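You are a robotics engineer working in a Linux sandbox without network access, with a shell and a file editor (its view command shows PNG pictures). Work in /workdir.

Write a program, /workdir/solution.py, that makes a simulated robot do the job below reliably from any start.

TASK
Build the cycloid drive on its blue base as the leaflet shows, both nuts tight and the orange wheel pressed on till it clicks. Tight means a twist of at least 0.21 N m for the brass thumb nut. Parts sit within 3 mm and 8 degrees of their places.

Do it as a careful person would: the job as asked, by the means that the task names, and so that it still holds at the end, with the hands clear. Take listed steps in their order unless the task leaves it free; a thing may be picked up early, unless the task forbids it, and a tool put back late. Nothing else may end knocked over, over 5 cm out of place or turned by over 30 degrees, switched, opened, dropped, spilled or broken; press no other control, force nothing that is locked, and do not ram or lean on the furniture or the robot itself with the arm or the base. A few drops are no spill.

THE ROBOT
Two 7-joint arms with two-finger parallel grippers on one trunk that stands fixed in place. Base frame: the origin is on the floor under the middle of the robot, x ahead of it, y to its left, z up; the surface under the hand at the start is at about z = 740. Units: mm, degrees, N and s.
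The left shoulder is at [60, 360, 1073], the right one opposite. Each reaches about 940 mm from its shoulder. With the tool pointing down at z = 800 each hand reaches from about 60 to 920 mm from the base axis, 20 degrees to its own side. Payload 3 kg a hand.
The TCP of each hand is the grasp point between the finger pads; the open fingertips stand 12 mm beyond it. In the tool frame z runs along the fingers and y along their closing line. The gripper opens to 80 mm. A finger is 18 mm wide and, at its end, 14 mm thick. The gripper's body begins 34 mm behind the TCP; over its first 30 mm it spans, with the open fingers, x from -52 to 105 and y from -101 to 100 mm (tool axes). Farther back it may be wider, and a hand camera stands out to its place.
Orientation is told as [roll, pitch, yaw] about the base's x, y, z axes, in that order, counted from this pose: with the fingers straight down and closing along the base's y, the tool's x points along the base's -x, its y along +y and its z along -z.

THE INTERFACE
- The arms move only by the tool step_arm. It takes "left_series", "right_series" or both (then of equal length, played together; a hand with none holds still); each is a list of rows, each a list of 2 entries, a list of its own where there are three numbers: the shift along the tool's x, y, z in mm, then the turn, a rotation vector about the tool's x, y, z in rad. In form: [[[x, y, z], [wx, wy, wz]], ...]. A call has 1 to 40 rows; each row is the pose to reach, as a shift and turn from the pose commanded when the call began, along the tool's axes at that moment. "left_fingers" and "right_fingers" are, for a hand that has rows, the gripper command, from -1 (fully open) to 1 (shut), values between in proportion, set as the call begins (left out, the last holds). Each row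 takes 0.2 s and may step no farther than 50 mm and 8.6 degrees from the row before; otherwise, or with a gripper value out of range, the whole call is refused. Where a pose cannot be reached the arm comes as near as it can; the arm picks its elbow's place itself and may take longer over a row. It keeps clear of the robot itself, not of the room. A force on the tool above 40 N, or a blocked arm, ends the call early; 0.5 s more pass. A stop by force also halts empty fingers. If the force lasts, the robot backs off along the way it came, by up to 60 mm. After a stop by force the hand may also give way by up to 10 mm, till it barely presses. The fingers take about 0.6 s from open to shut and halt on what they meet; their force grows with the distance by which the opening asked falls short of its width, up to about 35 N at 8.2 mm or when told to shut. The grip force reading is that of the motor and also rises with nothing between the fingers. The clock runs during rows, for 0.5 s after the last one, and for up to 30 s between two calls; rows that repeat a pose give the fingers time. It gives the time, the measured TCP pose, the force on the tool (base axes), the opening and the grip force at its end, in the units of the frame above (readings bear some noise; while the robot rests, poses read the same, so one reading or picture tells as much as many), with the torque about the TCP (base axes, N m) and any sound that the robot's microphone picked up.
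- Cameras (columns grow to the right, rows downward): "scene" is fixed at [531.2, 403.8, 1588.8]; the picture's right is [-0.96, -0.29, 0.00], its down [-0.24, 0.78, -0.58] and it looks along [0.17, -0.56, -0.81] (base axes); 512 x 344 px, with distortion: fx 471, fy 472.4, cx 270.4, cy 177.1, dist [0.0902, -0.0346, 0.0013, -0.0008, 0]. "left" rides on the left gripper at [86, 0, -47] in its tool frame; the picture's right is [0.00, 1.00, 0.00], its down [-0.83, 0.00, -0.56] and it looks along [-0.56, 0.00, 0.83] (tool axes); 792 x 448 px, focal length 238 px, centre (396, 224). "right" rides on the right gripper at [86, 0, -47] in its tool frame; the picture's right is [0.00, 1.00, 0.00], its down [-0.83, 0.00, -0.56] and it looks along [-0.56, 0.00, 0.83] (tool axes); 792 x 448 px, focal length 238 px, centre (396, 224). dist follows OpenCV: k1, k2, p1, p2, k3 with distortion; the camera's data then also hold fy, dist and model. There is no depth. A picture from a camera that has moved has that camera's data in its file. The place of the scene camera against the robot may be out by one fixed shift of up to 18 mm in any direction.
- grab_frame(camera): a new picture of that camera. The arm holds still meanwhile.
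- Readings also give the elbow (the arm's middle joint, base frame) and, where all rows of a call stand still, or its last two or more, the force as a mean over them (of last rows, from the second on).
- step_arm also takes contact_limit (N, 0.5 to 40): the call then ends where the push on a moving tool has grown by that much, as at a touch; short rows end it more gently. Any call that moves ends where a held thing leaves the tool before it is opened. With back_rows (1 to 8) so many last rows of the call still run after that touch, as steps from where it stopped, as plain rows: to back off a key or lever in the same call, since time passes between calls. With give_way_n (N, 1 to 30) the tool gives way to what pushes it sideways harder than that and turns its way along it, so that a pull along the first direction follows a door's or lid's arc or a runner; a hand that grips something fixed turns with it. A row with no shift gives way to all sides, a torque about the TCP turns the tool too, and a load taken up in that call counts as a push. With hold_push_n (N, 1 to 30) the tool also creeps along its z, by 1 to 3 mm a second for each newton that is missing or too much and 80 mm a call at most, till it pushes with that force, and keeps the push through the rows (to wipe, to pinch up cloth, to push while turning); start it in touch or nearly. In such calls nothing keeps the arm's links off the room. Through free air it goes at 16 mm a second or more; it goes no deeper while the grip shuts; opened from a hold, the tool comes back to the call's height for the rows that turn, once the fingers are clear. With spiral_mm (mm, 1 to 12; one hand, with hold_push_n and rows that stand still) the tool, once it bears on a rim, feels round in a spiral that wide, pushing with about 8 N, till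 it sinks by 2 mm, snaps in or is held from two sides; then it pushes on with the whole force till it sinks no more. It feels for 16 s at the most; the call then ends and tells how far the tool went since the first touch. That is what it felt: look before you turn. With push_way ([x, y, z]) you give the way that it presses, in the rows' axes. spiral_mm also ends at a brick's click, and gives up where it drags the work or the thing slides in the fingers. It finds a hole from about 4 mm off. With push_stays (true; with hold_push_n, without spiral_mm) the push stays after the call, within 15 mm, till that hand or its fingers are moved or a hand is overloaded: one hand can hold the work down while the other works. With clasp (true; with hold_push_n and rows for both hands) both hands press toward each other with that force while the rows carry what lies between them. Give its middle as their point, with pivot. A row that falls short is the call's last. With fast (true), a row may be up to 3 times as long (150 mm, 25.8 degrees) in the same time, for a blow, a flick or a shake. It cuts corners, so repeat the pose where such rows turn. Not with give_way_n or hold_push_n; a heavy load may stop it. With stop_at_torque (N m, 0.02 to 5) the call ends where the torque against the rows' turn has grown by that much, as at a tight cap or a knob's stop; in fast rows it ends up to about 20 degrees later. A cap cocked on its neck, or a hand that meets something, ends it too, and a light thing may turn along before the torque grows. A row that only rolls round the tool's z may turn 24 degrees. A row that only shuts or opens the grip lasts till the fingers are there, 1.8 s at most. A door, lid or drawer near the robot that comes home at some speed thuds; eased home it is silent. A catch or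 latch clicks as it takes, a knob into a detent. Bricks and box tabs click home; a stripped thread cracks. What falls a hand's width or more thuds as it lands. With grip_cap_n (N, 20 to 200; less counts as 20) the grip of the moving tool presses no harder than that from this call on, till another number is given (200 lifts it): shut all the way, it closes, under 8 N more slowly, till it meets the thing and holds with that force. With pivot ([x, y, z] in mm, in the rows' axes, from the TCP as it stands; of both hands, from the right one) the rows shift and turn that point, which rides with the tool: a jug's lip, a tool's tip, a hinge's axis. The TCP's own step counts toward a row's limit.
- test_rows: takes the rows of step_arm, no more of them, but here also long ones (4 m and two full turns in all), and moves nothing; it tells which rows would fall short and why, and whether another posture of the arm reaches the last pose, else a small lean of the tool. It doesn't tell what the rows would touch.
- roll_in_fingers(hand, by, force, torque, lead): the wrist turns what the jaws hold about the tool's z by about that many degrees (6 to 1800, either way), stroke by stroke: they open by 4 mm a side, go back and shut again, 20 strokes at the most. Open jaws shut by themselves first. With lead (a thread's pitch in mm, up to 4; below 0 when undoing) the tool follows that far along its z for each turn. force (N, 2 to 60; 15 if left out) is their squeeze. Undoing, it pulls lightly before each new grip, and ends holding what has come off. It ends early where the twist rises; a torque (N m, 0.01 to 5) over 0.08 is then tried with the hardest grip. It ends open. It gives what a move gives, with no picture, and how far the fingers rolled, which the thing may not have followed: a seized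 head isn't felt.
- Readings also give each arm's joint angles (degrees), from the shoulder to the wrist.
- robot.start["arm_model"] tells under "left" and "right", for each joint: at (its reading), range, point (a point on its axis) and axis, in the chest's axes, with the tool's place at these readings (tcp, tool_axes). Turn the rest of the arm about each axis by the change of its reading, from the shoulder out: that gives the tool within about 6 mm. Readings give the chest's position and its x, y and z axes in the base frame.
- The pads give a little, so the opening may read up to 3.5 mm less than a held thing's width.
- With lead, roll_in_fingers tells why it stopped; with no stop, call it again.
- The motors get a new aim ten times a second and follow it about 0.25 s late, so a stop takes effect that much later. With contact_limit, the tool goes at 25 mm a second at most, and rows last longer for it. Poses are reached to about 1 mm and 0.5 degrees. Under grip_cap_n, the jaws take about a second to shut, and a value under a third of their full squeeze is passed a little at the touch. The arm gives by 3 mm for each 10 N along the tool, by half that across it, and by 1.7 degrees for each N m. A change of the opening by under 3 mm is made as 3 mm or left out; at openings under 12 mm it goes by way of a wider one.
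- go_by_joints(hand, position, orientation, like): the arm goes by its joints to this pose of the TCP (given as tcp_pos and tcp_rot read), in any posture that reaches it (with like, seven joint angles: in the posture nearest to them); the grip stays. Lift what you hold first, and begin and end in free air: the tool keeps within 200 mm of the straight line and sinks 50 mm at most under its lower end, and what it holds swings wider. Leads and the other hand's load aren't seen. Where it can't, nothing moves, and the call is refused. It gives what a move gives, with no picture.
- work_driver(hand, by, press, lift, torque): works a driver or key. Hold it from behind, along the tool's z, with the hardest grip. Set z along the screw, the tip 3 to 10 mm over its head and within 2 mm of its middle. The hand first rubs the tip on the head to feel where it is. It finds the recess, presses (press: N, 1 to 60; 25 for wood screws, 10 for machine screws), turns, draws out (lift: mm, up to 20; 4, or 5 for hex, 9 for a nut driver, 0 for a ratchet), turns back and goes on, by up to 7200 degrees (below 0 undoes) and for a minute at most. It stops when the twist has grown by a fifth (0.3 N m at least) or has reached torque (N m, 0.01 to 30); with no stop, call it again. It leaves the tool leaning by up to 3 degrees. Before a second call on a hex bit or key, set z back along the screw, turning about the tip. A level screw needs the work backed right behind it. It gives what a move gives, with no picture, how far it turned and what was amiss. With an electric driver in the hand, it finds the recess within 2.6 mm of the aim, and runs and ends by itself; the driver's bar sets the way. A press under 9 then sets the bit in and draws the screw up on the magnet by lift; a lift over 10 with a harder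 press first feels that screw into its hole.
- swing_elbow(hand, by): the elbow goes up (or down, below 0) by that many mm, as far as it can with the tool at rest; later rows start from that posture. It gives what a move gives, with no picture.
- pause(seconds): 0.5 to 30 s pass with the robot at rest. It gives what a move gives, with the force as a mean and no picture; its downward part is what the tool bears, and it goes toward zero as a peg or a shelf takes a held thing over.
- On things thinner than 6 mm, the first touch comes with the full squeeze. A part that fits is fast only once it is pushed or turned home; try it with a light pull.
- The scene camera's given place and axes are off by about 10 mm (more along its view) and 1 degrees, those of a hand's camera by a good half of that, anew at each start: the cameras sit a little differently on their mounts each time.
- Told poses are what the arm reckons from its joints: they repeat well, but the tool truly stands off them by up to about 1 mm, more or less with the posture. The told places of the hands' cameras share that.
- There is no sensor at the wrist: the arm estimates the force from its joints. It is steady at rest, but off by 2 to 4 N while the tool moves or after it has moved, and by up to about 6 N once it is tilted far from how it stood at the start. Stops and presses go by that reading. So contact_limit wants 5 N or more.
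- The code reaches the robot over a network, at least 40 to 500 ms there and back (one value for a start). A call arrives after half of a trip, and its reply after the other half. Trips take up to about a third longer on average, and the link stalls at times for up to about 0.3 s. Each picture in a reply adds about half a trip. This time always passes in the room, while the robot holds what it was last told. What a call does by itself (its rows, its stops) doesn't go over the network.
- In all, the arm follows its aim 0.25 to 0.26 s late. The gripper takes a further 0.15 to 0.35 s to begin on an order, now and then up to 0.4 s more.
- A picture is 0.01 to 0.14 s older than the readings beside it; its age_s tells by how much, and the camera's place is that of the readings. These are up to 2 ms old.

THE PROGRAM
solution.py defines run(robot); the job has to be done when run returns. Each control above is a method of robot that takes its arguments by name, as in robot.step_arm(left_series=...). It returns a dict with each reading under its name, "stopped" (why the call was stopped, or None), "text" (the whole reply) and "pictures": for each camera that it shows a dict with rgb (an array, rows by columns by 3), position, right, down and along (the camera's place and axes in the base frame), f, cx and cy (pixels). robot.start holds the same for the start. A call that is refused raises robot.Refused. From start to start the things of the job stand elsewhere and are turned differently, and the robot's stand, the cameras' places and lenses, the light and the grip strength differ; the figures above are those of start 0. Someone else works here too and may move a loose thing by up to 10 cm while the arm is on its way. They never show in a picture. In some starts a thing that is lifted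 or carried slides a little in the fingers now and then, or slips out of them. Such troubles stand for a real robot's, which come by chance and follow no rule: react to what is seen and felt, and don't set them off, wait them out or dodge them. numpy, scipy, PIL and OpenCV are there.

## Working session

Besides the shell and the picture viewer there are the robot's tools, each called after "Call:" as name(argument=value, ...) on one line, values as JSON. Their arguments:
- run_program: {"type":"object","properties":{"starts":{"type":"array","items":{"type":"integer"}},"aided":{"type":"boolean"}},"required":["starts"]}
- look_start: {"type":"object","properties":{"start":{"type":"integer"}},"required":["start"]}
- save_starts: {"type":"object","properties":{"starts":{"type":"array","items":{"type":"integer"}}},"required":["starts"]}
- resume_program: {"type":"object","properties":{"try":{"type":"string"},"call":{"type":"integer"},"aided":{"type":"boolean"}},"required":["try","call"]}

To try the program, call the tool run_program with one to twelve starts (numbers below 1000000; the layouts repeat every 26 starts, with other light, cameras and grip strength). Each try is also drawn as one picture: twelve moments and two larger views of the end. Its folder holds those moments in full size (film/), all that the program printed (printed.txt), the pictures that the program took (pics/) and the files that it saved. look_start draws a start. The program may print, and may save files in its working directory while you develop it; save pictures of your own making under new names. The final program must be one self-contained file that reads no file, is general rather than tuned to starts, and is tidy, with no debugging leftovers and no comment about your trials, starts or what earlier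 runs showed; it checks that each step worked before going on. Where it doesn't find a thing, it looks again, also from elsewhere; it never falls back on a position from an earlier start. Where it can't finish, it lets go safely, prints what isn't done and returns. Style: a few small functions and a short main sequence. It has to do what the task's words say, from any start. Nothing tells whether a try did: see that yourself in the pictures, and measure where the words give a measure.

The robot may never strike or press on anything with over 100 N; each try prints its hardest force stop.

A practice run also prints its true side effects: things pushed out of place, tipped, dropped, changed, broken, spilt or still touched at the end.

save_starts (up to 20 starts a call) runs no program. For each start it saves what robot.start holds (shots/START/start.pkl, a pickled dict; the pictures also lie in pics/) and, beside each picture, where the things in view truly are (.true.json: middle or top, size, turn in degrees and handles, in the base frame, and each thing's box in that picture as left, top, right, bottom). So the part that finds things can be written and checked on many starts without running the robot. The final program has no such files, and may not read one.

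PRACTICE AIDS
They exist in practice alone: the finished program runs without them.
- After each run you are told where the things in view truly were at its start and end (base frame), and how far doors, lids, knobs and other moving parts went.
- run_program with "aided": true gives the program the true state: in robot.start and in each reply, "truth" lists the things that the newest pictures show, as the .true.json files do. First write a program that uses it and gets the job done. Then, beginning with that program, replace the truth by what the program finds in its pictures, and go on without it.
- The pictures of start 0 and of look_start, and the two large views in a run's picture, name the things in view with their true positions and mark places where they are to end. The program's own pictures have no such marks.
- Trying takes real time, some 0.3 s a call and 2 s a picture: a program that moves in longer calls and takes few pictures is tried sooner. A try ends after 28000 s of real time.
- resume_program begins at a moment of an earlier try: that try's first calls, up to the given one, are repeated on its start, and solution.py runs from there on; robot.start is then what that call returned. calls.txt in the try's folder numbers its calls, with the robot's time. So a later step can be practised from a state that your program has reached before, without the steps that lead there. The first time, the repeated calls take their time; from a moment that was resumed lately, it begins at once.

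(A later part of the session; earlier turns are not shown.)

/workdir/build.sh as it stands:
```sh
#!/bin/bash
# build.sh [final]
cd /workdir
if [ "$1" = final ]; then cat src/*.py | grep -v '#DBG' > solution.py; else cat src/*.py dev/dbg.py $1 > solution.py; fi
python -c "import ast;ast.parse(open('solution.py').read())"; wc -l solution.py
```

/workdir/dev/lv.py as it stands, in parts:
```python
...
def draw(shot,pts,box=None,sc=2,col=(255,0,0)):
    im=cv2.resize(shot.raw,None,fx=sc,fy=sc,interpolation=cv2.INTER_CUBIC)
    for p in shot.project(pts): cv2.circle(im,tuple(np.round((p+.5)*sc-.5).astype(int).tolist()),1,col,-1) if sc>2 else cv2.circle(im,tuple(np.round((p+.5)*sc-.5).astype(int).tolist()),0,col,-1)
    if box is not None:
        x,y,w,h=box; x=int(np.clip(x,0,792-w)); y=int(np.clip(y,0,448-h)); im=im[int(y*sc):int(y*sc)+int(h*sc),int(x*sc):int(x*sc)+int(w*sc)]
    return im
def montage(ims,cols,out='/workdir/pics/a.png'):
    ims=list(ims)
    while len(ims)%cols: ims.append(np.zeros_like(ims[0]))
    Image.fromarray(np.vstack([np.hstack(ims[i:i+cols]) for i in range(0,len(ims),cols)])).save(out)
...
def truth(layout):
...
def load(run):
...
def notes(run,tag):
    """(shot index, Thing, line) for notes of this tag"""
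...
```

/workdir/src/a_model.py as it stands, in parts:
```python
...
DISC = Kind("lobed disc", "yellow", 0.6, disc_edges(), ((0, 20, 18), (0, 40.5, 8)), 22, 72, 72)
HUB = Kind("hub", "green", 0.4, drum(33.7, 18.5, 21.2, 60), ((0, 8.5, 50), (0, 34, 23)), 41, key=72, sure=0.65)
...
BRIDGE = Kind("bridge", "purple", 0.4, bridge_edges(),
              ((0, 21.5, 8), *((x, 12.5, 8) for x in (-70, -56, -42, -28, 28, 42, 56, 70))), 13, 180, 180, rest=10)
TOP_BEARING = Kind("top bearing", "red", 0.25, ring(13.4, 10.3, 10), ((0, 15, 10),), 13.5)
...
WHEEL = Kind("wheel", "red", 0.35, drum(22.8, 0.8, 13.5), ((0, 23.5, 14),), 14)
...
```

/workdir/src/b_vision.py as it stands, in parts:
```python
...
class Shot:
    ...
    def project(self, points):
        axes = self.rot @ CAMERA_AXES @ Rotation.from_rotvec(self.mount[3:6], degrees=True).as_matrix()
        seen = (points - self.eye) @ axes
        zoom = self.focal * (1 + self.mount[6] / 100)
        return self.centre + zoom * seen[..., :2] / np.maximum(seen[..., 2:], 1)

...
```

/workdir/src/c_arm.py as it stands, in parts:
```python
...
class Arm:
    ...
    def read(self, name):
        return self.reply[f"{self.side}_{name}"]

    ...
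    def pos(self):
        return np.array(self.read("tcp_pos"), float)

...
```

```bash
cd /workdir; cat src/c_arm.py
```

```text
# ---------------------------------------------------------------- the arms

DOWN = np.diag([-1.0, 1.0, -1.0])
TRAVEL = TABLE + 162     # at this height a held part clears all that stands on the tray
REACH = 714              # from the shoulder to the wrist
YAW_STEP = 4
YAWS = np.arange(-300.0, 300, YAW_STEP)


class Slipped(Exception):
    """The part is not in the fingers, or not as it should be."""


class Arm:
    """One arm. Its tool's attitude is a yaw and a pitch about the closing line (see spin)."""

    def __init__(self, robot, side):
        self.robot, self.side, self.sign = robot, side, 1 if side == "left" else -1
        self.shoulder = np.array([60.0, 360 * self.sign, 1073])
        self.reply, self.mount, self.held, self.heard = robot.start, np.zeros(7), None, ""
        self.calibrated = self.parked = False
        self.aim, self.aim_rot, self.yaw, self.pitch = self.pos, self.rot, self.read_yaw(), -self.read("tcp_rot")[1]

    def read(self, name):
        return self.reply[f"{self.side}_{name}"]

    @property
    def pos(self):
        return np.array(self.read("tcp_pos"), float)

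    @property
    def rot(self):
        return Rotation.from_euler("xyz", self.read("tcp_rot"), degrees=True).as_matrix() @ DOWN

    def read_yaw(self):
        middle = np.mean(self.yaw_range(self.pos))
        return middle + wrap(self.read("tcp_rot")[2] - middle)

    def yaw_range(self, pos):
        return bearing(pos - self.shoulder) - 50 * self.sign + np.array([-153, 153])

    def stretch(self, pos, yaw=0.0, pitch=0.0):
        """How far the wrist is from the shoulder with the tool at this pose, for one or more yaws."""
        axis = np.sin(np.radians(pitch)) * heading(yaw) - np.cos(np.radians(pitch)) * UP
        wrist = pos - 207 * axis - self.shoulder
        return np.hypot((wrist * axis).sum(-1), np.linalg.norm(np.cross(wrist, axis), axis=-1) - 88)

    def send(self, rows, opening=None, **limits):
        if opening is not None:
            limits[f"{self.side}_fingers"] = float(np.clip(1 - opening / 40, -1, 1))
        self.reply = self.robot.step_arm(**{f"{self.side}_series": rows}, **limits)
        self.heard += "".join(line for line in self.reply["text"].splitlines() if line.startswith("heard"))
        self.parked = False
        note_call(self, len(rows), limits)  #DBG

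    def move(self, pos=None, yaw=None, pitch=None, step=45, turn=20, rest=0, opening=None, **limits):
        """Goes straight to a pose, drawn in where that is out of reach. Tells whether it got there unstopped."""
        start = np.r_[self.aim, self.yaw, self.pitch]
        goal = np.r_[self.aim if pos is None else pos, self.yaw if yaw is None else yaw,
                     self.pitch if pitch is None else pitch]
        angle = np.hypot(*(goal - start)[3:])
        count = int(min(np.ceil(max(np.linalg.norm((goal - start)[:3]) / step, angle / turn, 1)), 40 - rest))
        rows, rotvec = [], np.zeros(3)
        for pose in np.linspace(start, goal, count + 1)[1:]:
            pos, rot = pose[:3], spin(*pose[3:]) @ DOWN
            pos = pos - max(self.stretch(pos, *pose[3:]) - REACH - 2, 0) * heading(bearing(pos - self.shoulder))
            before, rotvec = rotvec, Rotation.from_matrix(self.aim_rot.T @ rot).as_rotvec()
            if before @ rotvec < -0.2:
                rotvec = rotvec * (1 - 2 * np.pi / np.linalg.norm(rotvec))
            rows.append([((pos - self.aim) @ self.aim_rot).tolist(), rotvec.tolist()])
        if angle / count > 7 or step > 45:
            limits["fast"] = True
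        self.send(rows + rows[-1:] * rest, opening, **limits)
        arrived = not self.reply["stopped"] and "out of reach" not in self.reply["text"]
        self.aim, self.aim_rot, self.yaw, self.pitch = pos, rot, goal[3], goal[4]
        if not arrived or "hold_push_n" in limits:
            self.aim = self.pos
        if not arrived and angle > 0:
            self.aim_rot, self.yaw, self.pitch = self.rot, self.read_yaw(), -self.read("tcp_rot")[1]
        if arrived and rest and not limits.keys() - {"fast", f"{self.side}_fingers"}:
            self.learn_aim()
        if self.held and self.read("opening") < self.held.kind.width - 5:
            raise Slipped(f"the {self.held.kind.name} left the fingers")
        return arrived

    def learn_aim(self):
        """At rest in free air the readings tell where the arm's own aim lies, save for some sticking."""
        miss = self.pos - self.aim
        self.aim = self.aim + miss * (0.8 if np.linalg.norm(miss) > 1.2 else 0.4)
        self.aim_rot = Rotation.from_matrix([self.aim_rot, self.rot]).mean([0.6, 0.4]).as_matrix()

    def rise(self, height=TRAVEL, step=40, rest=0):
        if self.aim[2] < height - 3:
            self.move(np.r_[self.aim[:2], height], step=step, rest=rest)

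    def travel(self, pos, yaw, pitch=0.0, height=TRAVEL, rest=0, opening=None):
        """Goes up, then across to above pos."""
        self.rise()
        goal = np.r_[pos[:2], height]
        for _ in range(2):
            if self.move(goal, yaw, pitch, 35 if self.held else 60, rest=rest, opening=opening):
                return
        raise Trouble(f"the {self.side} arm is held up on its way")

    def park(self):
        if not self.parked:
            self.travel(self.shoulder + [440, 70 * self.sign, 0], 0, height=TRAVEL + 90)
            self.parked = True

    def fingers(self, opening):
        self.send([[[0, 0, 0], [0, 0, 0]]], opening)

    def press(self, force, rows=3, **limits):
        """Bears straight down with this force, and gives the height that the tool came to."""
        way = (-UP @ self.aim_rot).tolist()
        self.send([[[0, 0, 0], [0, 0, 0]]] * rows, hold_push_n=force, push_way=way, **limits)
        self.aim = self.pos
        return self.pos[2]

    def look(self):
        picture = self.robot.grab_frame(camera=self.side)["pictures"][self.side]
        note_shot(self)  #DBG
        return Shot(picture, self.pos, self.rot, self.read("opening"), self.mount)

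    def take(self, thing):
        """Shuts the fingers on a thing and keeps its place in them, in axes that turn with the tool's yaw."""
        self.fingers(0)
        if abs(self.read("opening") + 1 - thing.kind.width) > 1.5:
            raise Slipped(f"the fingers did not shut on the {thing.kind.name}")
        yaw = self.read_yaw()
        self.held = Thing(thing.kind, (thing.pos - self.pos) @ spin(yaw) * [1, 0, 1], thing.yaw - yaw)

    def carried(self):
        """The held thing, where the arm reckons it to be."""
        yaw = self.read_yaw()
        return Thing(self.held.kind, self.pos + spin(yaw) @ self.held.pos, self.held.yaw + yaw)

    def release(self, width):
        self.held = None
        self.fingers(width + 8)


# ---------------------------------------------------------------- choosing a grasp

def hand_points(opening):
    """Points on the outside of the hand (tool axes), each with the extra nearness that it is allowed from above."""

    def slab(xs, ys, z, allowed=0):
        return [(x, y, z, allowed) for x in xs for y in ys]

    points = []
    for z, outside in ((12, 14.5), (-5, 14.5), (-15, 21), (-25, 27)):
        ys = opening / 2 + np.linspace(0, outside, 4)
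        points += slab((-9, 0, 9), np.r_[ys, -ys], z, 4)
    along = np.linspace(-102, 102, 27)
    points += slab((-17, -6, 6, 17), along, -34) + slab((-28, 28), along, -52) + slab((-32, 32), along, -100)
    points += slab((-53, -41, -29), along[11:16], -41) + slab((-53,), along[11:16], -85)
    points += slab((40, 50, 60), (-8, 0, 8), -60) + slab((72, 82, 92, 102), along[10:17], -46)
    return np.array(points + slab((112,), along[10:17], -60))


def clearance(points, allowed, columns, tray):
    """For each set of hand points, the least room to the columns, the tray's rim and what stands around it."""
    x, y, z = np.moveaxis((points - tray.pos) @ spin(tray.yaw), -1, 0)
    rim = np.maximum(np.minimum(TRAY_HALF[0] - abs(x), TRAY_HALF[1] - abs(y)) - 7, z - 7)
    bins = np.maximum(TRAY_HALF[1] + 14 - abs(y), z - np.where(y > 0, 47, 37))
    leaflet = np.maximum(TRAY_HALF[0] + 22 + 0.45 * z - x, y - 260)
    room = np.min([rim, bins, leaflet, z + allowed], axis=0)
    for column_x, column_y, top, radius in columns:
        beside = np.hypot(points[..., 0] - column_x, points[..., 1] - column_y) - radius - 1.5
        room = np.minimum(room, np.maximum(beside, points[..., 2] + allowed - top))
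    return room.min(-1)


def grip_height(kind, pitch):
    return kind.grip + 9 * abs(np.sin(np.radians(pitch))) - 12 * (1 - np.cos(np.radians(pitch)))


def pose_costs(arm, thing, yaws, pitch, columns, tray, least=2.0):
    """For each yaw, what speaks against holding the thing where it is; infinite without the least room."""
    pos = thing.pos + grip_height(thing.kind, pitch) * UP
    low, high = arm.yaw_range(pos)
    stretch = arm.stretch(pos, yaws, pitch)
    reached = (low <= yaws) & (yaws <= high) & (stretch <= REACH)
    room = np.zeros(len(yaws))
    if reached.any():
        hand = hand_points(thing.kind.width + 10)
        points = pos + np.array([hand[:, :3] @ (spin(yaw, pitch) @ DOWN).T for yaw in yaws[reached]])
        near = [c for c in columns + thing.columns()[1:] if gap(c, pos) < 150 + c[3]]
        room[reached] = clearance(points, hand[:, 3], near, tray)
    return np.where(room > least, 1.5 * np.maximum(6 - room, 0) ** 2 + 0.5 * np.maximum(stretch - 700, 0), np.inf)


@dataclass
class Move:
    cost: float
    arm: Arm
    thing: Thing
    goal: Thing
    pitch: float
    pick_yaw: float
    place_yaw: float


def plan_move(arm, thing, goal, pitches, columns, tray, key=0, liked_yaw=0):
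    """The best way for an arm to carry a thing to its goal, or None."""
    picks = YAWS - (wrap(goal.yaw - thing.yaw, YAW_STEP) if key else 0)
    turns = YAWS - picks[:, None]
    misfit = abs(wrap(thing.yaw + turns - goal.yaw, key)) > 1 if key else np.zeros(turns.shape, bool)
    best = None
    for pitch in pitches:
        if best and best.cost < abs(pitch):
            break
        costs = pose_costs(arm, goal, YAWS, pitch, columns, tray, least=0.3)
        if thing.kind is HUB:     # its pins show only once it is lifted, so it may need up to half a key's turn more
            costs = maximum_filter1d(costs, key // YAW_STEP + 1)
        costs += 0.04 * abs(YAWS - liked_yaw) + abs(pitch)
        if np.isfinite(costs.min()):
            costs = costs + pose_costs(arm, thing, picks, pitch, columns, tray)[:, None]
            costs += 0.02 * (abs(turns) + abs(picks - arm.yaw)[:, None])
            costs[misfit] = np.inf
            i, j = np.unravel_index(costs.argmin(), costs.shape)
            if costs[i, j] < (best.cost if best else np.inf):
                best = Move(costs[i, j], arm, thing, goal, pitch, picks[i], YAWS[j])
    return best
```

```bash
cd /workdir; cat src/d_job.py; cat dev/dbg.py
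```

```text
# ---------------------------------------------------------------- the bench

SURVEY = [(-55, -160, 0), (-55, 160, 0), (-110, 0, 0), (60, -150, 70), (30, 150, -60), (60, -150, 170), (30, 150, 170)]


class Bench:
    """The two arms, and what they know of the tray and of the things on it."""

    def __init__(self, robot):
        self.left, self.right = Arm(robot, "left"), Arm(robot, "right")
        self.base = self.tray = self.rests = None
        self.loose = []       # things on the tray
        self.built = []       # things on the base, in the base's own axes

    def arm(self, arm):
        """Makes way for this arm."""
        (self.left if arm is self.right else self.right).park()
        return arm

    def find_base(self):
        """Finds the base from high up, and gives the picture that showed it."""
        arm = self.arm(self.right)
        for y in (-180, 20, -380):
            arm.travel(np.array([640.0, y]), 0, height=TRAVEL + 100, rest=2, opening=80)
            shot = arm.look()
            shot.mount = arm.mount = rough_mount(shot)
            for base in detect(shot, BASE, np.array([760, y, TABLE + 6 + STAND]), (200, 260), 0.5):
                self.base = replace(base, yaw=wrap(base.yaw, 180))
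                return shot
        raise Trouble("the base is not to be seen")

    def calibrate(self, arm, views):
        """Finds how the arm's camera sits on the hand, from pictures of the base. Gives these pictures."""
        shots = []
        for pos, yaw in views:
            arm.travel(pos, yaw, rest=3, opening=80)
            shots.append(arm.look())
        first = not self.right.calibrated
        shots[0].mount = rough_mount(shots[0])
        if first:
            self.base = refine(shots[0], search(shots[0], self.base, 12, 3))
        arm.mount, base = fit_mount(shots, self.base, (4, 4, 4, 2) if first else (0.3, 0.3, 0.2, 0.1))
        note('mount', arm.side, arm.mount, base)  #DBG
        if base.score < 0.4:
            raise Trouble(f"the {arm.side} camera does not show the fingers and the base plainly")
        if first:
            self.base = base
        arm.calibrated = True
        return shots

    def prepare(self):
        overview = self.find_base()
        shots = self.calibrate(self.right, [(self.base.pos - 15 * heading(yaw), yaw) for yaw in (0, -70, 70, 160)])
        overview.mount = self.right.mount
        self.tray = find_tray([overview] + shots, self.base)
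        note('kit', self.base, self.tray)  #DBG
        if self.tray.score < 0.5:
            raise Trouble("the tray is not to be seen")
        self.survey(PARTS)
        self.rests = next((replace(t, pos=t.pos - 8 * UP) for t in self.loose if t.kind is BRIDGE), None)

    def in_place(self, thing):
        """A thing given in the base's axes, in those of the robot."""
        return Thing(thing.kind, self.base.at(*thing.pos), self.base.yaw + thing.yaw)

    def columns(self, but=None):
        """All that a hand must keep clear of, as rows of (x, y, top, radius)."""
        plate = [(0, side * y, 0, radius) for side in (-1, 1) for y, radius in ((0, 57), (28, 40), (50, 25), (70, 12))]
        pins = [(*PIN_CIRCLE * heading(60.0 * k)[:2], 16, 4) for k in range(6)]
        posts = [(0, -POST_SPAN, 43, 3), (0, POST_SPAN, 43, 3), (0, 0, 23, 4)]
        things = [t for t in self.loose if t is not but] + [self.in_place(t) for t in self.built]
        things += [self.rests] if self.rests else []
        return [[*self.base.at(*c[:3]), c[3]] for c in plate + pins + posts] + [c for t in things for c in t.columns()]

    def missing(self, kind):
        return kind.count - sum(t.kind is kind for t in self.built)

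    def spot(self, shot):
        """Adds the things that a picture shows on the tray to those known. Tells whether any of them was new."""
        around = [self.base.at(x, y, z) for x, y in BASE.edges[::4, :2] for z in (-STAND, 0, 30 * bool(self.built))]
        screen = cv2.convexHull(shot.project(np.array(around)).astype(np.float32))
        seen, new = [], False
        for kind in filter(self.missing, PARTS):
            for thing in detect(shot, kind, self.tray.pos + kind.rest * UP, TRAY_HALF + 20, kind.sure):
                pixel = shot.project(thing.at(z=kind.columns[0][2] / 2))
                hidden = cv2.pointPolygonTest(screen, tuple(pixel.tolist()), False) > 0
                known = [t for t in self.loose if t.kind is kind and gap(t.pos, thing.pos) < 8]
                if hidden or any(gap(c, thing.pos) < c[3] + 5 for t in seen for c in t.columns()):
                    continue
                seen.append(thing)
                if not known:
                    note('new', thing)  #DBG
                    self.loose.append(thing)
                    new = True
        return new

    def survey(self, kinds):
        """Looks the tray over anew, from as many sides as it takes to find all things of these kinds."""
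        arm = self.arm(self.right)
        self.loose = []
        for k, (x, y, yaw) in enumerate(SURVEY):
            arm.travel(self.tray.at(x, y), yaw, rest=2, opening=80)
            self.spot(arm.look())
            if k and all(sum(t.kind is kind for t in self.loose) >= self.missing(kind) for kind in kinds):
                return

    def see_base(self, shot):
        """Follows the base, which stands loose on the tray. Tells whether the picture showed it."""
        rollers = [t for t in self.built if t.kind is ROLLER]
        base = refine(shot, self.base, (3, 3, 0.15, 2), (5, 3, 2, 1.5), rollers)
        if base.score < 0.42:
            moved = [replace(t, yaw=base.yaw + wrap(t.yaw - base.yaw, 180))
                     for t in detect(shot, BASE, self.base.pos, (170, 170), 0.3)]
            base = max([base] + [refine(shot, t, riders=rollers) for t in moved], key=lambda t: t.score)
        note('base', base, base.pos - self.base.pos)  #DBG
        if base.score > 0.33:
            self.base = replace(base, pos=np.r_[base.pos[:2], 0.7 * self.base.pos[2] + 0.3 * base.pos[2]])
        return base.score > 0.33

    def free_spots(self, thing, yaw):
        """Clear places on the tray within the right arm's easy reach, the nearest to the thing first."""
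        columns, room = np.array(self.columns(thing)), thing.kind.radius + 22
        spots = [self.tray.at(x, y) for x in np.arange(room - TRAY_HALF[0], TRAY_HALF[0] - room, 16)
                 for y in np.arange(room - TRAY_HALF[1], TRAY_HALF[1] - room, 16)]
        spots = [p for p in spots if self.right.stretch(p) < REACH - 20 and gap(p, self.base.pos) > 85 + room
                 and (np.linalg.norm(columns[:, :2] - p[:2], axis=1) - columns[:, 3]).min() > room]
        return [Thing(thing.kind, p, yaw) for p in sorted(spots, key=lambda p: gap(p, thing.pos))]

    def plan_seating(self, thing, seat, columns):
        liked_yaw = 100 if thing.kind is NUT else 0
        pitches = (0, 8, -8, 16, -16) if thing.kind in (ROLLER, SPACER) else (0, 8, -8)
        return plan_move(self.right, thing, seat, pitches, columns, self.tray, thing.kind.key, liked_yaw)

    def plan_relay(self, thing, seat, columns):
        """A move that sets a thing down again, where the right hand can take it to its seat."""

        def strain(arm, thing, pitch):
            return pose_costs(arm, thing, YAWS, pitch, columns, self.tray).min()

        ways = [(strain(arm, thing, pitch) + abs(pitch) + 6 * (arm is self.left), arm, pitch)
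                for arm in (self.right, self.left) for pitch in range(-44, 45, 4)]
        spots = self.free_spots(thing, seat.yaw)
        for _, arm, pitch in sorted((way for way in ways if np.isfinite(way[0])), key=lambda way: way[0])[:6]:
            for spot in spots:
                if strain(arm, spot, pitch) < 4 and strain(self.right, spot, 0) < 1:
                    move = plan_move(arm, thing, spot, [pitch], columns, self.tray, 360 * (thing.kind is CAM))
                    if move and self.plan_seating(spot, seat, columns):
                        return move
        return None

    def plan(self, kind, seat):
        """The next move that brings a thing of this kind to the seat, or nearer to it."""
        things = sorted((t for t in self.loose if t.kind is kind), key=lambda t: self.right.stretch(t.pos))
        for planner in (self.plan_seating, self.plan_relay):
            for thing in things:
                move = planner(thing, seat, self.columns(thing))
                if move:
                    return move
        return None


# ---------------------------------------------------------------- handling

def look_closely(bench, move):
    """Hovers over the thing and finds it anew. Tells whether the move is still good."""
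    arm, thing, kind = bench.arm(move.arm), move.thing, move.thing.kind
    if not arm.calibrated:
        bench.calibrate(arm, [(bench.base.at(-90, 170), -30), (bench.base.at(-60, 150), -70)])
    arm.travel(thing.pos, move.pick_yaw, move.pitch, opening=kind.width + 10)
    arm.move(thing.at(z=kind.grip + 62), rest=2)
    shot = arm.look()
    seen = refine(shot, search(shot, thing, 6, 4))
    if kind is CAM:
        seen.yaw = cam_yaw(shot, seen)
    note('close', seen, seen.pos - thing.pos)  #DBG
    if seen.score < kind.sure - 0.25 or seen.yaw is None:
        bench.loose.remove(thing)
        bench.spot(shot)
        return False
    turned = kind is CAM and abs(wrap(seen.yaw - thing.yaw)) > 6
    thing.pos, thing.yaw = seen.pos, seen.yaw
    return not bench.spot(shot) and not turned


def pick(bench, move):
    """Takes the thing that the hand hovers over, and lifts it."""
    arm, thing = move.arm, move.thing
    grasp = thing.at(z=grip_height(thing.kind, move.pitch))
    arm.move(grasp + (thing.kind.columns[0][2] - thing.kind.grip + 18) * UP, step=25, rest=2)
    bench.loose.remove(thing)
    if not arm.move(grasp, step=5, rest=1, contact_limit=9) and arm.pos[2] > grasp[2] + 4:
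        raise Slipped(f"something is in the way at the {thing.kind.name}")
    arm.take(thing)
    if thing.kind is HUB:
        arm.rise(arm.aim[2] + 40, 20, rest=1)
        find_hub_pins(arm, arm.look())
    arm.rise(step=30)


def find_hub_pins(arm, shot):
    yaws = np.arange(0, 72, 0.5)
    hub = arm.carried()
    scores = pin_scores(shot, hub, yaws)
    arm.held.yaw += yaws[scores.argmax()] - hub.yaw
    note('pins', yaws[scores.argmax()], scores.max())  #DBG


def check_hold(arm, shot):
    """Corrects the held thing's place in the fingers, should it have slid."""
    thing = arm.carried()
    seen = max((refine(shot, replace(thing, pos=thing.pos + slide * UP), (0.2, 0.2, 3, 3))
                for slide in (0, -3, -6, -9)), key=lambda t: t.score)
    note('hold', seen, (seen.pos - thing.pos) @ spin(arm.yaw), seen.yaw - thing.yaw)  #DBG
    if seen.score > 0.4 and seen.pos[2] < thing.pos[2] - 1.5:
        arm.held.pos[2] += seen.pos[2] - thing.pos[2]
    if seen.score > 0.4 and thing.kind.period:
        arm.held.yaw += seen.yaw - thing.yaw


def tool_pose(arm, goal, near_yaw):
    """The TCP's place and the yaw that put the held thing at its goal."""
    key = goal.kind.key
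    yaw = near_yaw + (wrap(goal.yaw - arm.held.yaw - near_yaw, key) if key else 0)
    return goal.pos - spin(yaw) @ arm.held.pos, yaw


def set_down(bench, arm, spot, yaw):
    """Stands the held thing on the tray."""
    pos = spot.pos - spin(yaw) @ arm.held.pos
    arm.travel(pos, yaw, arm.pitch)
    arm.move(pos + 14 * UP, step=35)
    arm.move(pos - 1.5 * UP, step=4, contact_limit=6)
    bench.loose.append(replace(arm.carried(), pos=spot.pos))
    arm.release(spot.kind.width)
    arm.rise()


def fetch(bench, seat):
    """Brings a thing for the seat into the right hand, by way of a nearer place if need be. Gives that last move."""
    surveys = 0
    for _ in range(10):
        goal = bench.in_place(seat)
        move = bench.plan(seat.kind, goal)
        note('plan', move and (move.arm.side, move.thing, move.goal.pos, move.pitch, move.pick_yaw, move.place_yaw, move.cost))  #DBG
        if not move and surveys == 2:
            break
        if not move:
            bench.survey([seat.kind])
            surveys += 1
        elif look_closely(bench, move):
            pick(bench, move)
            if move.goal is goal:
                return move
            set_down(bench, move.arm, move.goal, move.place_yaw)
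    raise Trouble(f"no {seat.kind.name} is to be found where a hand can take it")


def insert(bench, move, seat, entry):
    """Lowers the held thing onto its seat, feeling for the way in if it stands on a rim. Tells whether it got there.

    entry is the height over the plate at which its foot may first touch.
    """
    arm, kind = move.arm, seat.kind
    arm.travel(bench.in_place(seat).pos, move.place_yaw, move.pitch, rest=2)
    shot = arm.look()
    check_hold(arm, shot)
    if not bench.see_base(shot):
        return False
    nudge = {CAM: 12, DISC: 3, HUB: 2.5, BRIDGE: 0.8}.get(kind, 0)
    for k in (0, 1, -1, 2, -2, 3, -3) if nudge else (0, 0):
        goal = replace(seat, yaw=seat.yaw + k * nudge)
        if kind is CAM:
            goal.pos = THROW * heading(goal.yaw)
        pos, yaw = tool_pose(arm, bench.in_place(goal), move.place_yaw)
        arm.move(pos + (entry + 6 - seat.pos[2]) * UP, yaw, step=25, turn=6, rest=2)
        arm.move(pos - UP, step=4, contact_limit=8)
        left, before = arm.pos[2] - pos[2], np.inf
        while 1.5 < left < before - 1:
            left, before = arm.press(8, rows=4) - pos[2], left
        if left > 2 and k == 0:
            left = arm.press(9, spiral_mm=3) - pos[2]
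        note('insert', k, left, arm.pos - pos)  #DBG
        if left <= 2:
            return True
        arm.rise(pos[2] + entry + 6 - seat.pos[2], 10)
    return False


def seated(bench, seat):
    """The thing on its seat, in the base's axes, if it shows there from above or else from another side."""
    arm = bench.right
    arm.rise(rest=2)
    for yaw in (None, 0, 70, -70):
        if yaw is not None:
            arm.travel(bench.in_place(seat).pos - 25 * heading(yaw), yaw, rest=2)
        shot = arm.look()
        bench.see_base(shot)
        goal = bench.in_place(seat)
        seen = refine(shot, goal, (1.5, 1.5, 0.2, 4) if seat.kind in (CAM, CAM_BEARING, DISC) else (0.3, 0.3, 2, 2))
        note('seated', seen, seen.pos - goal.pos, seen.yaw - goal.yaw)  #DBG
        if seen.score > 0.45 and np.linalg.norm(seen.pos - goal.pos) < 2:
            return Thing(seat.kind, (seen.pos - bench.base.pos) @ spin(bench.base.yaw), seen.yaw - bench.base.yaw)
    return None


def put_back(bench, move):
    """Frees the hand of a thing that would not go in."""
    arm = move.arm
    arm.rise(step=15)
    set_down(bench, arm, move.thing, move.pick_yaw)


def mount(bench, kind, place, entry, yaw=0.0, stop=None, fasten=None):
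    """Puts one part on its place on the base, and sees that it sits there.

    stop is the height to which the fingers bring it, if that isn't its last; fasten then does the rest.
    """
    seat = Thing(kind, np.array(place, float), yaw)
    brought = seat if stop is None else replace(seat, pos=np.r_[seat.pos[:2], stop])
    for _ in range(5):
        note('MOUNT', kind.name, seat.pos)  #DBG
        try:
            move = fetch(bench, brought)
            if not insert(bench, move, brought, entry):
                put_back(bench, move)
                continue
            if fasten:
                fasten(bench, seat)
            bench.right.release(kind.width)
        except Slipped as why:
            print(f"Trying again: {why}.")
            for arm in (bench.left, bench.right):
                if not arm.parked:
                    arm.release(kind.width)
                    arm.rise()
            bench.survey([kind])
            continue
        thing = seated(bench, seat)
        if thing:
            bench.built.append(thing)
            return thing
        bench.survey([kind])
    raise Trouble(f"the {kind.name} does not go onto its place")


def turning_range(arm):
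    """The yaws between which the hand can turn where it is."""
    low, high = arm.yaw_range(arm.aim)
    ends = []
    for way in (-2, 2):
        yaw = arm.yaw
        while low < yaw + way < high and arm.stretch(arm.aim, yaw + way, arm.pitch) < REACH:
            yaw += way
        ends.append(yaw)
    return ends


def stroke(arm, centre, start, end, **limits):
    """Grips the nut at one yaw, turns it toward the other and lets go. Gives the turn made and the twist borne."""
    arm.move(centre, start, turn=24)
    arm.fingers(0)
    if arm.read("opening") < NUT.width - 5:
        raise Slipped("the nut is not on its post")
    arm.move(centre - (start - end) / 360 * UP, end, **limits)
    twist = arm.read("wrist_torque")[2]
    arm.release(NUT.width)
    note('stroke', start, arm.yaw, twist - arm.read("wrist_torque")[2])  #DBG
    return start - arm.yaw, twist - arm.read("wrist_torque")[2]


def screw_down(bench, seat):
    """Runs the nut down its post, then wrings it till the pads have slipped on it several times."""
    arm = bench.right
    low, high = turning_range(arm)
    lowest = bench.in_place(seat).pos[2] + grip_height(NUT, arm.pitch) + 0.3
    centre, start, turned, twists = arm.aim - UP, arm.yaw, 0.0, []
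    arm.held = None
    while turned < THREAD + 250:
        turn, _ = stroke(arm, centre, start, low, turn=24, stop_at_torque=0.3)
        if turn < start - low - 1 and turned + turn > THREAD - 150:
            break
        start, turned = high, turned + max(turn, 20)
        centre[2] = max(centre[2] - turn / 360, lowest)
    centre[2] = lowest
    for k in range(36):
        start = (low + high) / 2 + 40 - 5 * (k % 6)
        twist = stroke(arm, centre, start, start - 56, turn=7)[1]
        if twists or twist > 0.1:
            twists.append(twist)
        if len(twists) >= 7 and max(twists) > TIGHT + 0.04:
            break
    if max(twists, default=0) < TIGHT:
        raise Trouble("a nut does not come tight")
    print(f"The nut bore a twist of {max(twists):.2f} N m.")


def press_home(bench, seat):
    """Pushes the wheel on till it clicks, at need with the shut fingers on its top."""
    arm = bench.right
    arm.heard = ""
    arm.press(26, rows=6)
    if not arm.heard:
        arm.release(WHEEL.width)
        top = bench.in_place(seat).at(z=14 + 12)
        arm.rise(top[2] + 8)
        arm.fingers(0)
        arm.move(top, step=3, contact_limit=8)
        arm.press(30, rows=8)
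        arm.rise(top[2] + 8)
    if not arm.heard:
        raise Trouble("the wheel does not click")


# ---------------------------------------------------------------- the job

def build(bench):
    bench.prepare()
    cam = mount(bench, CAM, (THROW, 0, 0), entry=23)
    crank = bearing(mount(bench, CAM_BEARING, THROW * heading(bearing(cam.pos)), entry=23).pos)
    for angle in (0, 60, -60, 120, -120, 180):
        mount(bench, ROLLER, PIN_CIRCLE * heading(angle), entry=16)
    disc = mount(bench, DISC, THROW * heading(crank), entry=23, yaw=36 - crank / 5)
    mount(bench, HUB, (0, 0, 2), entry=19, yaw=disc.yaw)
    for y in (POST_SPAN, -POST_SPAN):
        mount(bench, SPACER, (0, y, 0), entry=43)
    mount(bench, BRIDGE, (0, 0, 25.5), entry=52, yaw=90)
    mount(bench, TOP_BEARING, (0, 0, 28.5), entry=52, stop=32.5)
    for y in (-POST_SPAN, POST_SPAN):
        mount(bench, NUT, (0, y, 33.5), entry=43, stop=39.5, fasten=screw_down)
    mount(bench, WHEEL, (0, 0, 41), entry=52, stop=42, fasten=press_home)


def run(robot):
    bench = Bench(robot)
    try:
        build(bench)
        print("The drive is built.")
    except (Trouble, Slipped, robot.Refused) as why:
        undone = ", ".join(kind.name for kind in PARTS if bench.missing(kind))
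        print(f"Stopped: {why}. Not done: {undone}.")
    for arm in (bench.left, bench.right):
        arm.park()


# ---- debugging
import pickle as _pk, sys as _sys
np.set_printoptions(precision=2, suppress=True, linewidth=250)
_LOG = open('log.txt', 'w'); _SHOTS = []; _N = [0, None]
def _f(a):
    if isinstance(a, Thing): return f'<{a.kind.name} {np.round(a.pos,2)} {a.yaw if a.yaw is None else round(float(a.yaw),1)} s{a.score:.2f}>'
    if isinstance(a, tuple): return ' '.join(map(_f, a))
    if isinstance(a, (float, np.floating)): return f'{a:.2f}'
    return str(a)
def note(*a): print('#', *map(_f, a), file=_LOG, flush=True)
def note_call(arm, n, limits):
    o = arm.reply; _N[0] += 1
    extra = [l[:150] for l in o['text'].split('\n') if not l.startswith(('left_', 'right_', 'chest', 'time_s', 'left joints', 'right joints'))]
    lim = {k.replace('right_', '').replace('left_', '')[:7]: round(v, 2) for k, v in limits.items() if k != 'push_way'}
    print(_N[0], o['time_s'], arm.side[0], _sys._getframe(3).f_code.co_name, n, lim or '', arm.read('tcp_pos'), arm.read('tcp_rot'), 'F', arm.read('ft_force'), 'Tz', arm.read('wrist_torque')[2], 'o', arm.read('opening'), arm.read('finger_force'), extra or '', file=_LOG, flush=True)
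def note_shot(arm):
    _N[0] += 1
    h = arm.held and arm.carried()
    _SHOTS.append(dict(call=_N[0], side=arm.side, pos=arm.pos, rot=arm.rot, opening=arm.read('opening'), mount=arm.mount, tag=_sys._getframe(2).f_code.co_name, held=h and (h.kind.name, h.pos, h.yaw), truth=_N[1]))
    _pk.dump(_SHOTS, open('shots.pkl', 'wb'))
    tr = [(np.array(x['centre']) - h.pos - [0, 0, h.kind.columns[0][2] / 2], x['size'], x['yaw']) for x in _N[1] or [] if h and gap(x['centre'], h.pos) < 25 and abs(x['centre'][2] - h.pos[2]) < 40]
    print(_N[0], 'shot', len(_SHOTS) - 1, _SHOTS[-1]['tag'], ('TRUE', h.kind.name, tr, round(h.yaw, 1)) if h else '', file=_LOG, flush=True)
_run = run
def run(robot):
    class Spy:
        def __getattr__(self, k): return getattr(robot, k)
        def grab_frame(self, **kw):
            o = robot.grab_frame(**kw); _N[1] = o.get('truth'); return o
    _run(Spy())
```

```bash
cd /workdir; ./build.sh; cat dev/lv.py; cat dev/t22.py; cat dev/sum.py; ls runs | tail -30; ls shots | head -40
```

```text
1093 solution.py
import pickle,glob,time
exec(''.join(open(f).read() for f in sorted(glob.glob('/workdir/src/[a-c]_*.py'))))
from PIL import Image
np.set_printoptions(precision=2,suppress=True,linewidth=200)
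STARTS=[0,1,3,4,5,6,8,10,12,17,23,24]
def old(path,mount=np.zeros(7)):
    d=pickle.load(open(path+'.pkl','rb')); s=Shot(d['pic'],d['tcp'],d['R'],d.get('open',80.),mount); s.truth=d.get('truth'); s.raw=d['pic']['rgb']; return s
def draw(shot,pts,box=None,sc=2,col=(255,0,0)):
    im=cv2.resize(shot.raw,None,fx=sc,fy=sc,interpolation=cv2.INTER_CUBIC)
    for p in shot.project(pts): cv2.circle(im,tuple(np.round((p+.5)*sc-.5).astype(int).tolist()),1,col,-1) if sc>2 else cv2.circle(im,tuple(np.round((p+.5)*sc-.5).astype(int).tolist()),0,col,-1)
    if box is not None:
        x,y,w,h=box; x=int(np.clip(x,0,792-w)); y=int(np.clip(y,0,448-h)); im=im[int(y*sc):int(y*sc)+int(h*sc),int(x*sc):int(x*sc)+int(w*sc)]
    return im
def montage(ims,cols,out='/workdir/pics/a.png'):
    ims=list(ims)
    while len(ims)%cols: ims.append(np.zeros_like(ims[0]))
    Image.fromarray(np.vstack([np.hstack(ims[i:i+cols]) for i in range(0,len(ims),cols)])).save(out)
NAMES={'ring roller':ROLLER,'bridge spacer':SPACER,'eccentric cam':CAM,'cam bearing':CAM_BEARING,'lobed disc':DISC,'output hub':HUB,'bearing bridge':BRIDGE,'top bearing':TOP_BEARING,'brass thumb nut':NUT,'output wheel':WHEEL}
def truth(layout):
    import json
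    T=[]
    for f in glob.glob(f'/workdir/shots/{layout}/pics/*.true.json')+glob.glob(f'/workdir/shots/{layout}/*.true.json'):
        j=json.load(open(f)); T+=j if isinstance(j,list) else j['things']
    for f in glob.glob(f'/workdir/runs/007_start{layout}/*v*.pkl'): T+=pickle.load(open(f,'rb'))['truth']
    out={}
    for t in T:
        if t['name'] in NAMES: out[(t['name'],*t['centre'][:2])]=Thing(NAMES[t['name']],np.array([*t['centre'][:2],746.+NAMES[t['name']].rest]),t['yaw']-90.*(t['name']!='bearing bridge'))
    return list(out.values())
def overlay(v,t,size=100,sc=3.2,rot=None):
    k=t.kind; e=silhouette(v,k,t.pos,spin(t.yaw) if rot is None else rot); px,st,cl=find_edges(v,k.tone,k.contrast,e,1.5); p0=v.project(e[0])
    c=p0.mean(0); x=int(np.clip(c[0]-size/2,0,792-size)); y=int(np.clip(c[1]-size/2,0,448-size)); sc=320/size
    im=cv2.resize(v.raw[y:y+size,x:x+size],(320,320),interpolation=cv2.INTER_CUBIC)
    for p,c_ in zip(p0,cl): cv2.circle(im,tuple(np.round((p-[x,y]+.5)*sc-.5).astype(int).tolist()),1,(0,255,255) if c_>.8 else (255,0,255) if c_>.4 else (255,0,0),-1)
    cv2.putText(im,f'{t.score:.2f}',(4,14),0,.5,(255,255,255)); return im
def load(run):
    import json
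    run=run if run.startswith('runs') else 'runs/'+run
    S=pickle.load(open(run+'/shots.pkl','rb')); F=[f for f in sorted(glob.glob(run+'/pics/*.png'),key=lambda f:int(f.split('/')[-1].split('_')[0])) if '/000_' not in f]; F=F[len(F)-len(S):]
    class Lazy:
        def __len__(self): return len(S)
        def __getitem__(self,i):
            d=S[i]; j=json.load(open(F[i][:-3]+'json')); j['rgb']=np.array(Image.open(F[i]).convert('RGB'))
            s=Shot(j,d['pos'],d['rot'],d['opening'],d['mount']); s.raw=j['rgb']; s.d=d; s.truth=d['truth']; return s
    L=Lazy(); L.S=S; return L
KIND={k.name:k for k in PARTS}
import re
def notes(run,tag):
    """(shot index, Thing, line) for notes of this tag"""
    out=[]; i=None
    for l in open(f'runs/{run}/log.txt'):
        w=l.split()
        if len(w)>2 and w[1]=='shot': i=int(w[2])
        elif l.startswith('# '+tag):
            m=re.search(r'<([^\[]*) \[([^\]]*)\] (\S+) s(\S+)>',l)
            out.append((i,Thing({**KIND,'base':BASE,'tray':TRAY}[m[1]],np.array(m[2].split(),float),0. if m[3]=='None' else float(m[3]),float(m[4])),l))
    return out
exec(open('/workdir/dev/lv.py').read()); exec(open('/workdir/src/d_job.py').read())
import sys,os; V=int(os.environ.get('V',0))
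note=lambda *a:None
cal=pickle.load(open('dev/cal12.pkl','rb'))
class Rb: pass
for L in map(int,sys.argv[1:]):
    r=Rb(); r.start=pickle.load(open(f'shots/{L}/start.pkl','rb')); b=Bench(r); T=truth(L)
    y0=[t for t in T if t.kind is BRIDGE][0].pos[1]
    T=[t for t in T if t.kind in (DISC,HUB,TOP_BEARING,WHEEL)]
    for k,ps in ((ROLLER,[(x,y) for x in (793,845) for y in (136,188,240)]),(CAM,[(735,136)]),(SPACER,[(735,188),(735,240)]),(CAM_BEARING,[(635,235)]),(NUT,[(630,175),(670,125)]),(BRIDGE,[(640,0)])):
        T+=[Thing(k,np.array([x,y0+y,746.+k.rest]),90.*(k is BRIDGE)) for x,y in ps]
    T.insert(0,Thing(WHEEL,np.array([635.,y0-257,746.]))) if L==0 else None
    b.loose=T; b.base=Thing(BASE,np.array([789.2,y0-1,796.])); b.tray=Thing(TRAY,np.array([734.2,y0-1,746.])); b.rests=replace(T[-1],pos=T[-1].pos-8*UP)
    out=[]; t0=time.time()
    def mount(bench,kind,place,entry,yaw=0.,stop=None,fasten=None):
        seat=Thing(kind,np.array(place,float),yaw); br=seat if stop is None else replace(seat,pos=np.r_[seat.pos[:2],stop])
        if not any(t.kind is kind for t in b.loose): out.append(f'{kind.name[:3]}:?'); b.built.append(seat); return seat
        for _ in range(3):
            goal=b.in_place(br); m=b.plan(kind,goal)
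            if not m: out.append(f'{kind.name}:NONE'+str([(t.pos[:2]-[0,y0]).tolist() for t in b.loose if t.kind is kind])); globals().update(LB=(b,goal,list(b.loose),list(b.built))); break
            out.append(f"{kind.name[:3] if m.goal is goal else '>'+m.arm.side[0]}({m.pitch}|{m.cost:.0f})" if V==0 else f"{kind.name[:3] if m.goal is goal else '>'+m.arm.side[0]}({m.pitch},{m.pick_yaw:.0f},{m.place_yaw:.0f}|{m.cost:.0f})"+('' if m.goal is goal else str((m.goal.pos[:2]-[0,y0]).round().tolist()))); b.loose.remove(m.thing); m.arm.yaw=m.place_yaw
            if m.goal is goal: break
            b.loose.append(m.goal)
        b.built.append(seat); return seat
    b.prepare=lambda:None; T+=[] if any(t.kind is WHEEL for t in T) else [Thing(WHEEL,np.array([635.,y0-230,746.]))]; build(b); print(L,y0,round(time.time()-t0),' '.join(out))
if V==2:
    b,goal,b.loose,b.built=LB; t=[t for t in b.loose if t.kind is goal.kind][0]; cols=b.columns(t)
    for arm in (b.right,b.left):
        print(arm.side,[(p,round(float(pose_costs(arm,t,YAWS,p,cols,b.tray).min()),1)) for p in range(-44,45,4)])
    print(pose_costs(b.right,goal,YAWS,0,cols,b.tray).min())
import sys,re,glob
for f in sorted(sum((glob.glob(f'runs/{a}*/log.txt') for a in sys.argv[1:]),[])):
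    out=[]; 
    for l in open(f):
        w=l.split()
        if l.startswith('# MOUNT'): out.append('|'+w[2][:3]+(w[3][0] if w[2] in('cam',) and w[3][0]!='[' else ''))
        elif l.startswith('# insert'):
            out.append(f'i{w[2] if w[2]!="0" else ""}:{float(w[3]):.1f}') if float(w[3])>1 or w[2]!='0' else None
        elif 'spiral' in l[:90]: out.append('SPIRAL')
        elif l.startswith('# base'):
            d=[float(x) for x in re.findall(r'-?\d+\.\d*',l[l.rindex('['):])]; s=float(re.search(r' s(\d\.\d+)',l)[1])
            if abs(d[0])>1 or abs(d[1])>1 or s<0.35: out.append(f'B({d[0]:.1f},{d[1]:.1f},s{s})')
        elif l.startswith('# seated'):
            d=[float(x) for x in re.findall(r'-?\d+\.\d*',l[l.rindex('['):])]; s=float(re.search(r' s(\d\.\d+)',l)[1])
            if max(map(abs,d))>1.3 or s<0.6: out.append(f'S({d[0]:.1f},{d[1]:.1f},{d[2]:.1f},y{d[3]:.1f},s{s})')
        elif l.startswith('# hold'):
            d=[float(x) for x in re.findall(r'-?\d+\.\d*',l[l.rindex('['):])]; s=float(re.search(r' s(\d\.\d+)',l)[1])
            if max(map(abs,d))>1.5 or s<0.4: out.append(f'H({d[2]:.1f},y{d[3]:.1f},s{s})')
        elif l.startswith('# close'):
            d=[float(x) for x in re.findall(r'-?\d+\.\d*',l[l.rindex('['):])]; s=float(re.search(r' s(\d\.\d+)',l)[1])
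            if max(map(abs,d))>3 or s<0.85: out.append(f'C({d[0]:.1f},{d[1]:.1f},s{s})')
        elif l.startswith('# pins'): out.append(f'pins{w[3]}')
        elif l.startswith('# plan None'): out.append('NONE')
        elif 'left the tool' in l: out.append(f'SLIP@{w[0]}')
        elif ' survey ' in l and 'shot' in l: out.append('.')
        elif 'heard' in l: out.append('<'+re.search(r"heard: ([^']*)",l)[1][:12]+'>')
        elif 'out of reach' in l: out.append(f'REACH@{w[0]}')
        elif 'stopped in' in l and 'as much as was asked' not in l and 'torque' not in l: out.append(f'STOP@{w[0]}')
    print(f.split('/')[1],' '.join(out).replace('. .','..').replace('. .','..').replace(' |rol |rol',' |rol2'))
012_start0
013_start0
014_start0
015_start0
015_start3
015_start8
016_start0
016_start1
016_start12
016_start3
016_start4
016_start8
017_start11
017_start13
017_start14
017_start15
017_start16
017_start18
017_start19
017_start2
017_start20
017_start21
017_start7
017_start9
018_start16
019_start21
020_start0
020_start11
020_start14
020_start8
0
1
10
11
12
13
14
15
16
17
18
19
2
20
21
22
23
24
25
3
4
5
6
7
8
9
```

```bash
cd /workdir; cat > dev/t32.py <<'E'
exec(open('/workdir/dev/lv.py').read())
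for L in range(26):
    T=truth(L); y0=[t for t in T if t.kind is BRIDGE][0].pos[1]
    print(L,y0,' '.join(f'{t.kind.name[:3]}{t.pos[:2].round().astype(int).tolist()}' for t in T if t.kind in (DISC,HUB,TOP_BEARING,WHEEL)))
E
python dev/t32.py; V=1 python dev/t22.py 11 12 14
```

```text
0 -125.0 lob[841, -285] hub[734, -258] top[600, -241]
1 -75.0 lob[841, -237] hub[717, -275] top[694, -187]
2 -175.0 lob[830, -338] hub[717, -375] top[664, -289]
3 -175.0 lob[818, -376] hub[717, -375] top[761, -300]
4 -175.0 lob[835, -324] hub[805, -424] top[717, -290]
5 -175.0 lob[818, -376] hub[717, -375] top[625, -315]
6 -175.0 lob[743, -318] hub[708, -424] top[646, -334]
7 -75.0 lob[818, -276] hub[717, -275] top[729, -192]
8 -275.0 lob[850, -462] hub[717, -475] top[717, -397]
9 -175.0 lob[834, -342] hub[715, -422] top[639, -324]
10 -125.0 lob[818, -326] hub[717, -325] top[698, -229]
11 -175.0 lob[818, -376] hub[717, -375] top[643, -331]
12 -175.0 lob[843, -361] hub[709, -331] top[699, -213]
13 -275.0 lob[840, -449] hub[726, -514] top[653, -395]
14 -175.0 lob[818, -376] hub[717, -417] top[600, -307]
15 -75.0 lob[817, -243] hub[706, -257] top[668, -331]
16 -275.0 lob[804, -491] hub[717, -475] top[635, -410]
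17 -175.0 lob[844, -406] hub[718, -329] top[798, -306]
18 -125.0 lob[818, -326] hub[717, -325] top[696, -220]
19 -275.0 lob[818, -476] hub[717, -475] top[623, -396]
20 -175.0 lob[846, -332] hub[717, -375] top[635, -310]
21 -125.0 lob[818, -326] hub[717, -325] top[635, -260]
22 -125.0 lob[829, -277] hub[717, -325] top[823, -387]
23 -175.0 lob[818, -349] hub[683, -316] top[697, -205]
24 -175.0 lob[835, -413] hub[698, -322] top[696, -116]
25 -175.0 lob[839, -361] hub[721, -394] top[607, -292]
11 -175.0 2 cam(0,-12,-12|1) cam(0,68,0|3) rol(8,40,0|10) rol(16,0,96|22) >l(-4,-156,0|10)[690.0, 239.0] rol(0,84,76|3) >r(-24,200,112|33)[754.0, 143.0] rol(0,56,-8|4) >r(-28,200,116|45)[754.0, 143.0] rol(0,56,8|3) >l(-16,-196,-188|41)[754.0, 143.0] rol(0,-20,0|1) lob(-8,-45,-60|20) hub(0,0,0|1) spa(0,-72,-80|5) spa(8,-20,-76|13) bri(0,-60,-60|5) top(0,-60,0|5) nut(0,0,100|2) nut(0,100,100|0) whe(0,0,0|2)
12 -175.0 3 cam(0,-12,-12|1) cam(0,68,0|3) rol(8,40,0|10) rol(16,0,96|22) >l(-4,-156,0|10)[690.0, 239.0] rol(0,84,76|3) >r(-24,200,112|33)[754.0, 143.0] rol(0,56,-8|4) >r(-28,200,116|45)[754.0, 143.0] rol(0,56,8|3) >l(-16,-196,-188|41)[754.0, 143.0] rol(0,-20,0|1) lob(8,16,120|23) hub(0,66,0|2) spa(0,-72,-80|5) spa(8,-20,-76|13) bri(0,-60,-60|5) top(0,0,0|11) nut(0,0,100|2) nut(0,100,100|0) whe(0,0,0|2)
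14 -175.0 2 cam(0,-12,-12|1) cam(0,68,0|3) rol(8,40,0|10) rol(16,0,96|22) >l(-4,-156,0|10)[690.0, 239.0] rol(0,84,76|3) >r(-24,200,112|33)[754.0, 143.0] rol(0,56,-8|4) >r(-28,200,116|45)[754.0, 143.0] rol(0,56,8|3) >l(-16,-196,-188|41)[754.0, 143.0] rol(0,-20,0|1) lob(-8,-45,-60|20) hub(0,-63,0|1) spa(0,-72,-80|5) spa(8,-20,-76|13) bri(0,-60,-60|5) top(0,0,0|7) nut(0,0,100|2) nut(0,100,100|0) whe(0,0,0|2)
```

```bash
cd /workdir; cat > dev/t33.py <<'E'
exec(open('/workdir/dev/lv.py').read())
S=load('017_start11')
print([(i,s['tag'],s['pos'].round().tolist()) for i,s in enumerate(S.S)][-16:])
tray=notes('017_start11','kit')
print(tray[0][2])
ims=[]
for i in (-7,-4,-2):
    v=S[len(S)+i]; c=v.project(np.array([600.,-430,750])); print(c)
    ims.append(draw(v,np.array([[608,-415,760.]]),(c[0]-60,c[1]-60,120,120),sc=3.5))
montage(ims,3)
E
python dev/t33.py
```

```text
[(53, 'look_closely', [640.0, -176.0, 830.0]), (54, 'insert', [790.0, -175.0, 901.0]), (55, 'seated', [790.0, -175.0, 902.0]), (56, 'look_closely', [644.0, -332.0, 820.0]), (57, 'insert', [790.0, -174.0, 902.0]), (58, 'seated', [790.0, -175.0, 902.0]), (59, 'look_closely', [630.0, -0.0, 822.0]), (60, 'insert', [790.0, -245.0, 903.0]), (61, 'seated', [791.0, -246.0, 902.0]), (62, 'look_closely', [670.0, -50.0, 823.0]), (63, 'insert', [790.0, -106.0, 902.0]), (64, 'seated', [789.0, -106.0, 902.0]), (65, 'survey', [677.0, -334.0, 902.0]), (66, 'survey', [678.0, -14.0, 903.0]), (67, 'survey', [678.0, -334.0, 902.0]), (68, 'survey', [678.0, -13.0, 902.0])]
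# kit <base [ 786.22 -174.97  796.  ] -0.5 s0.91> <tray [ 732.8  -174.31  746.  ] -0.2 s0.88>

[ 35357.56 -68722.65]
[258.49  74.39]
[258.92  74.11]
```

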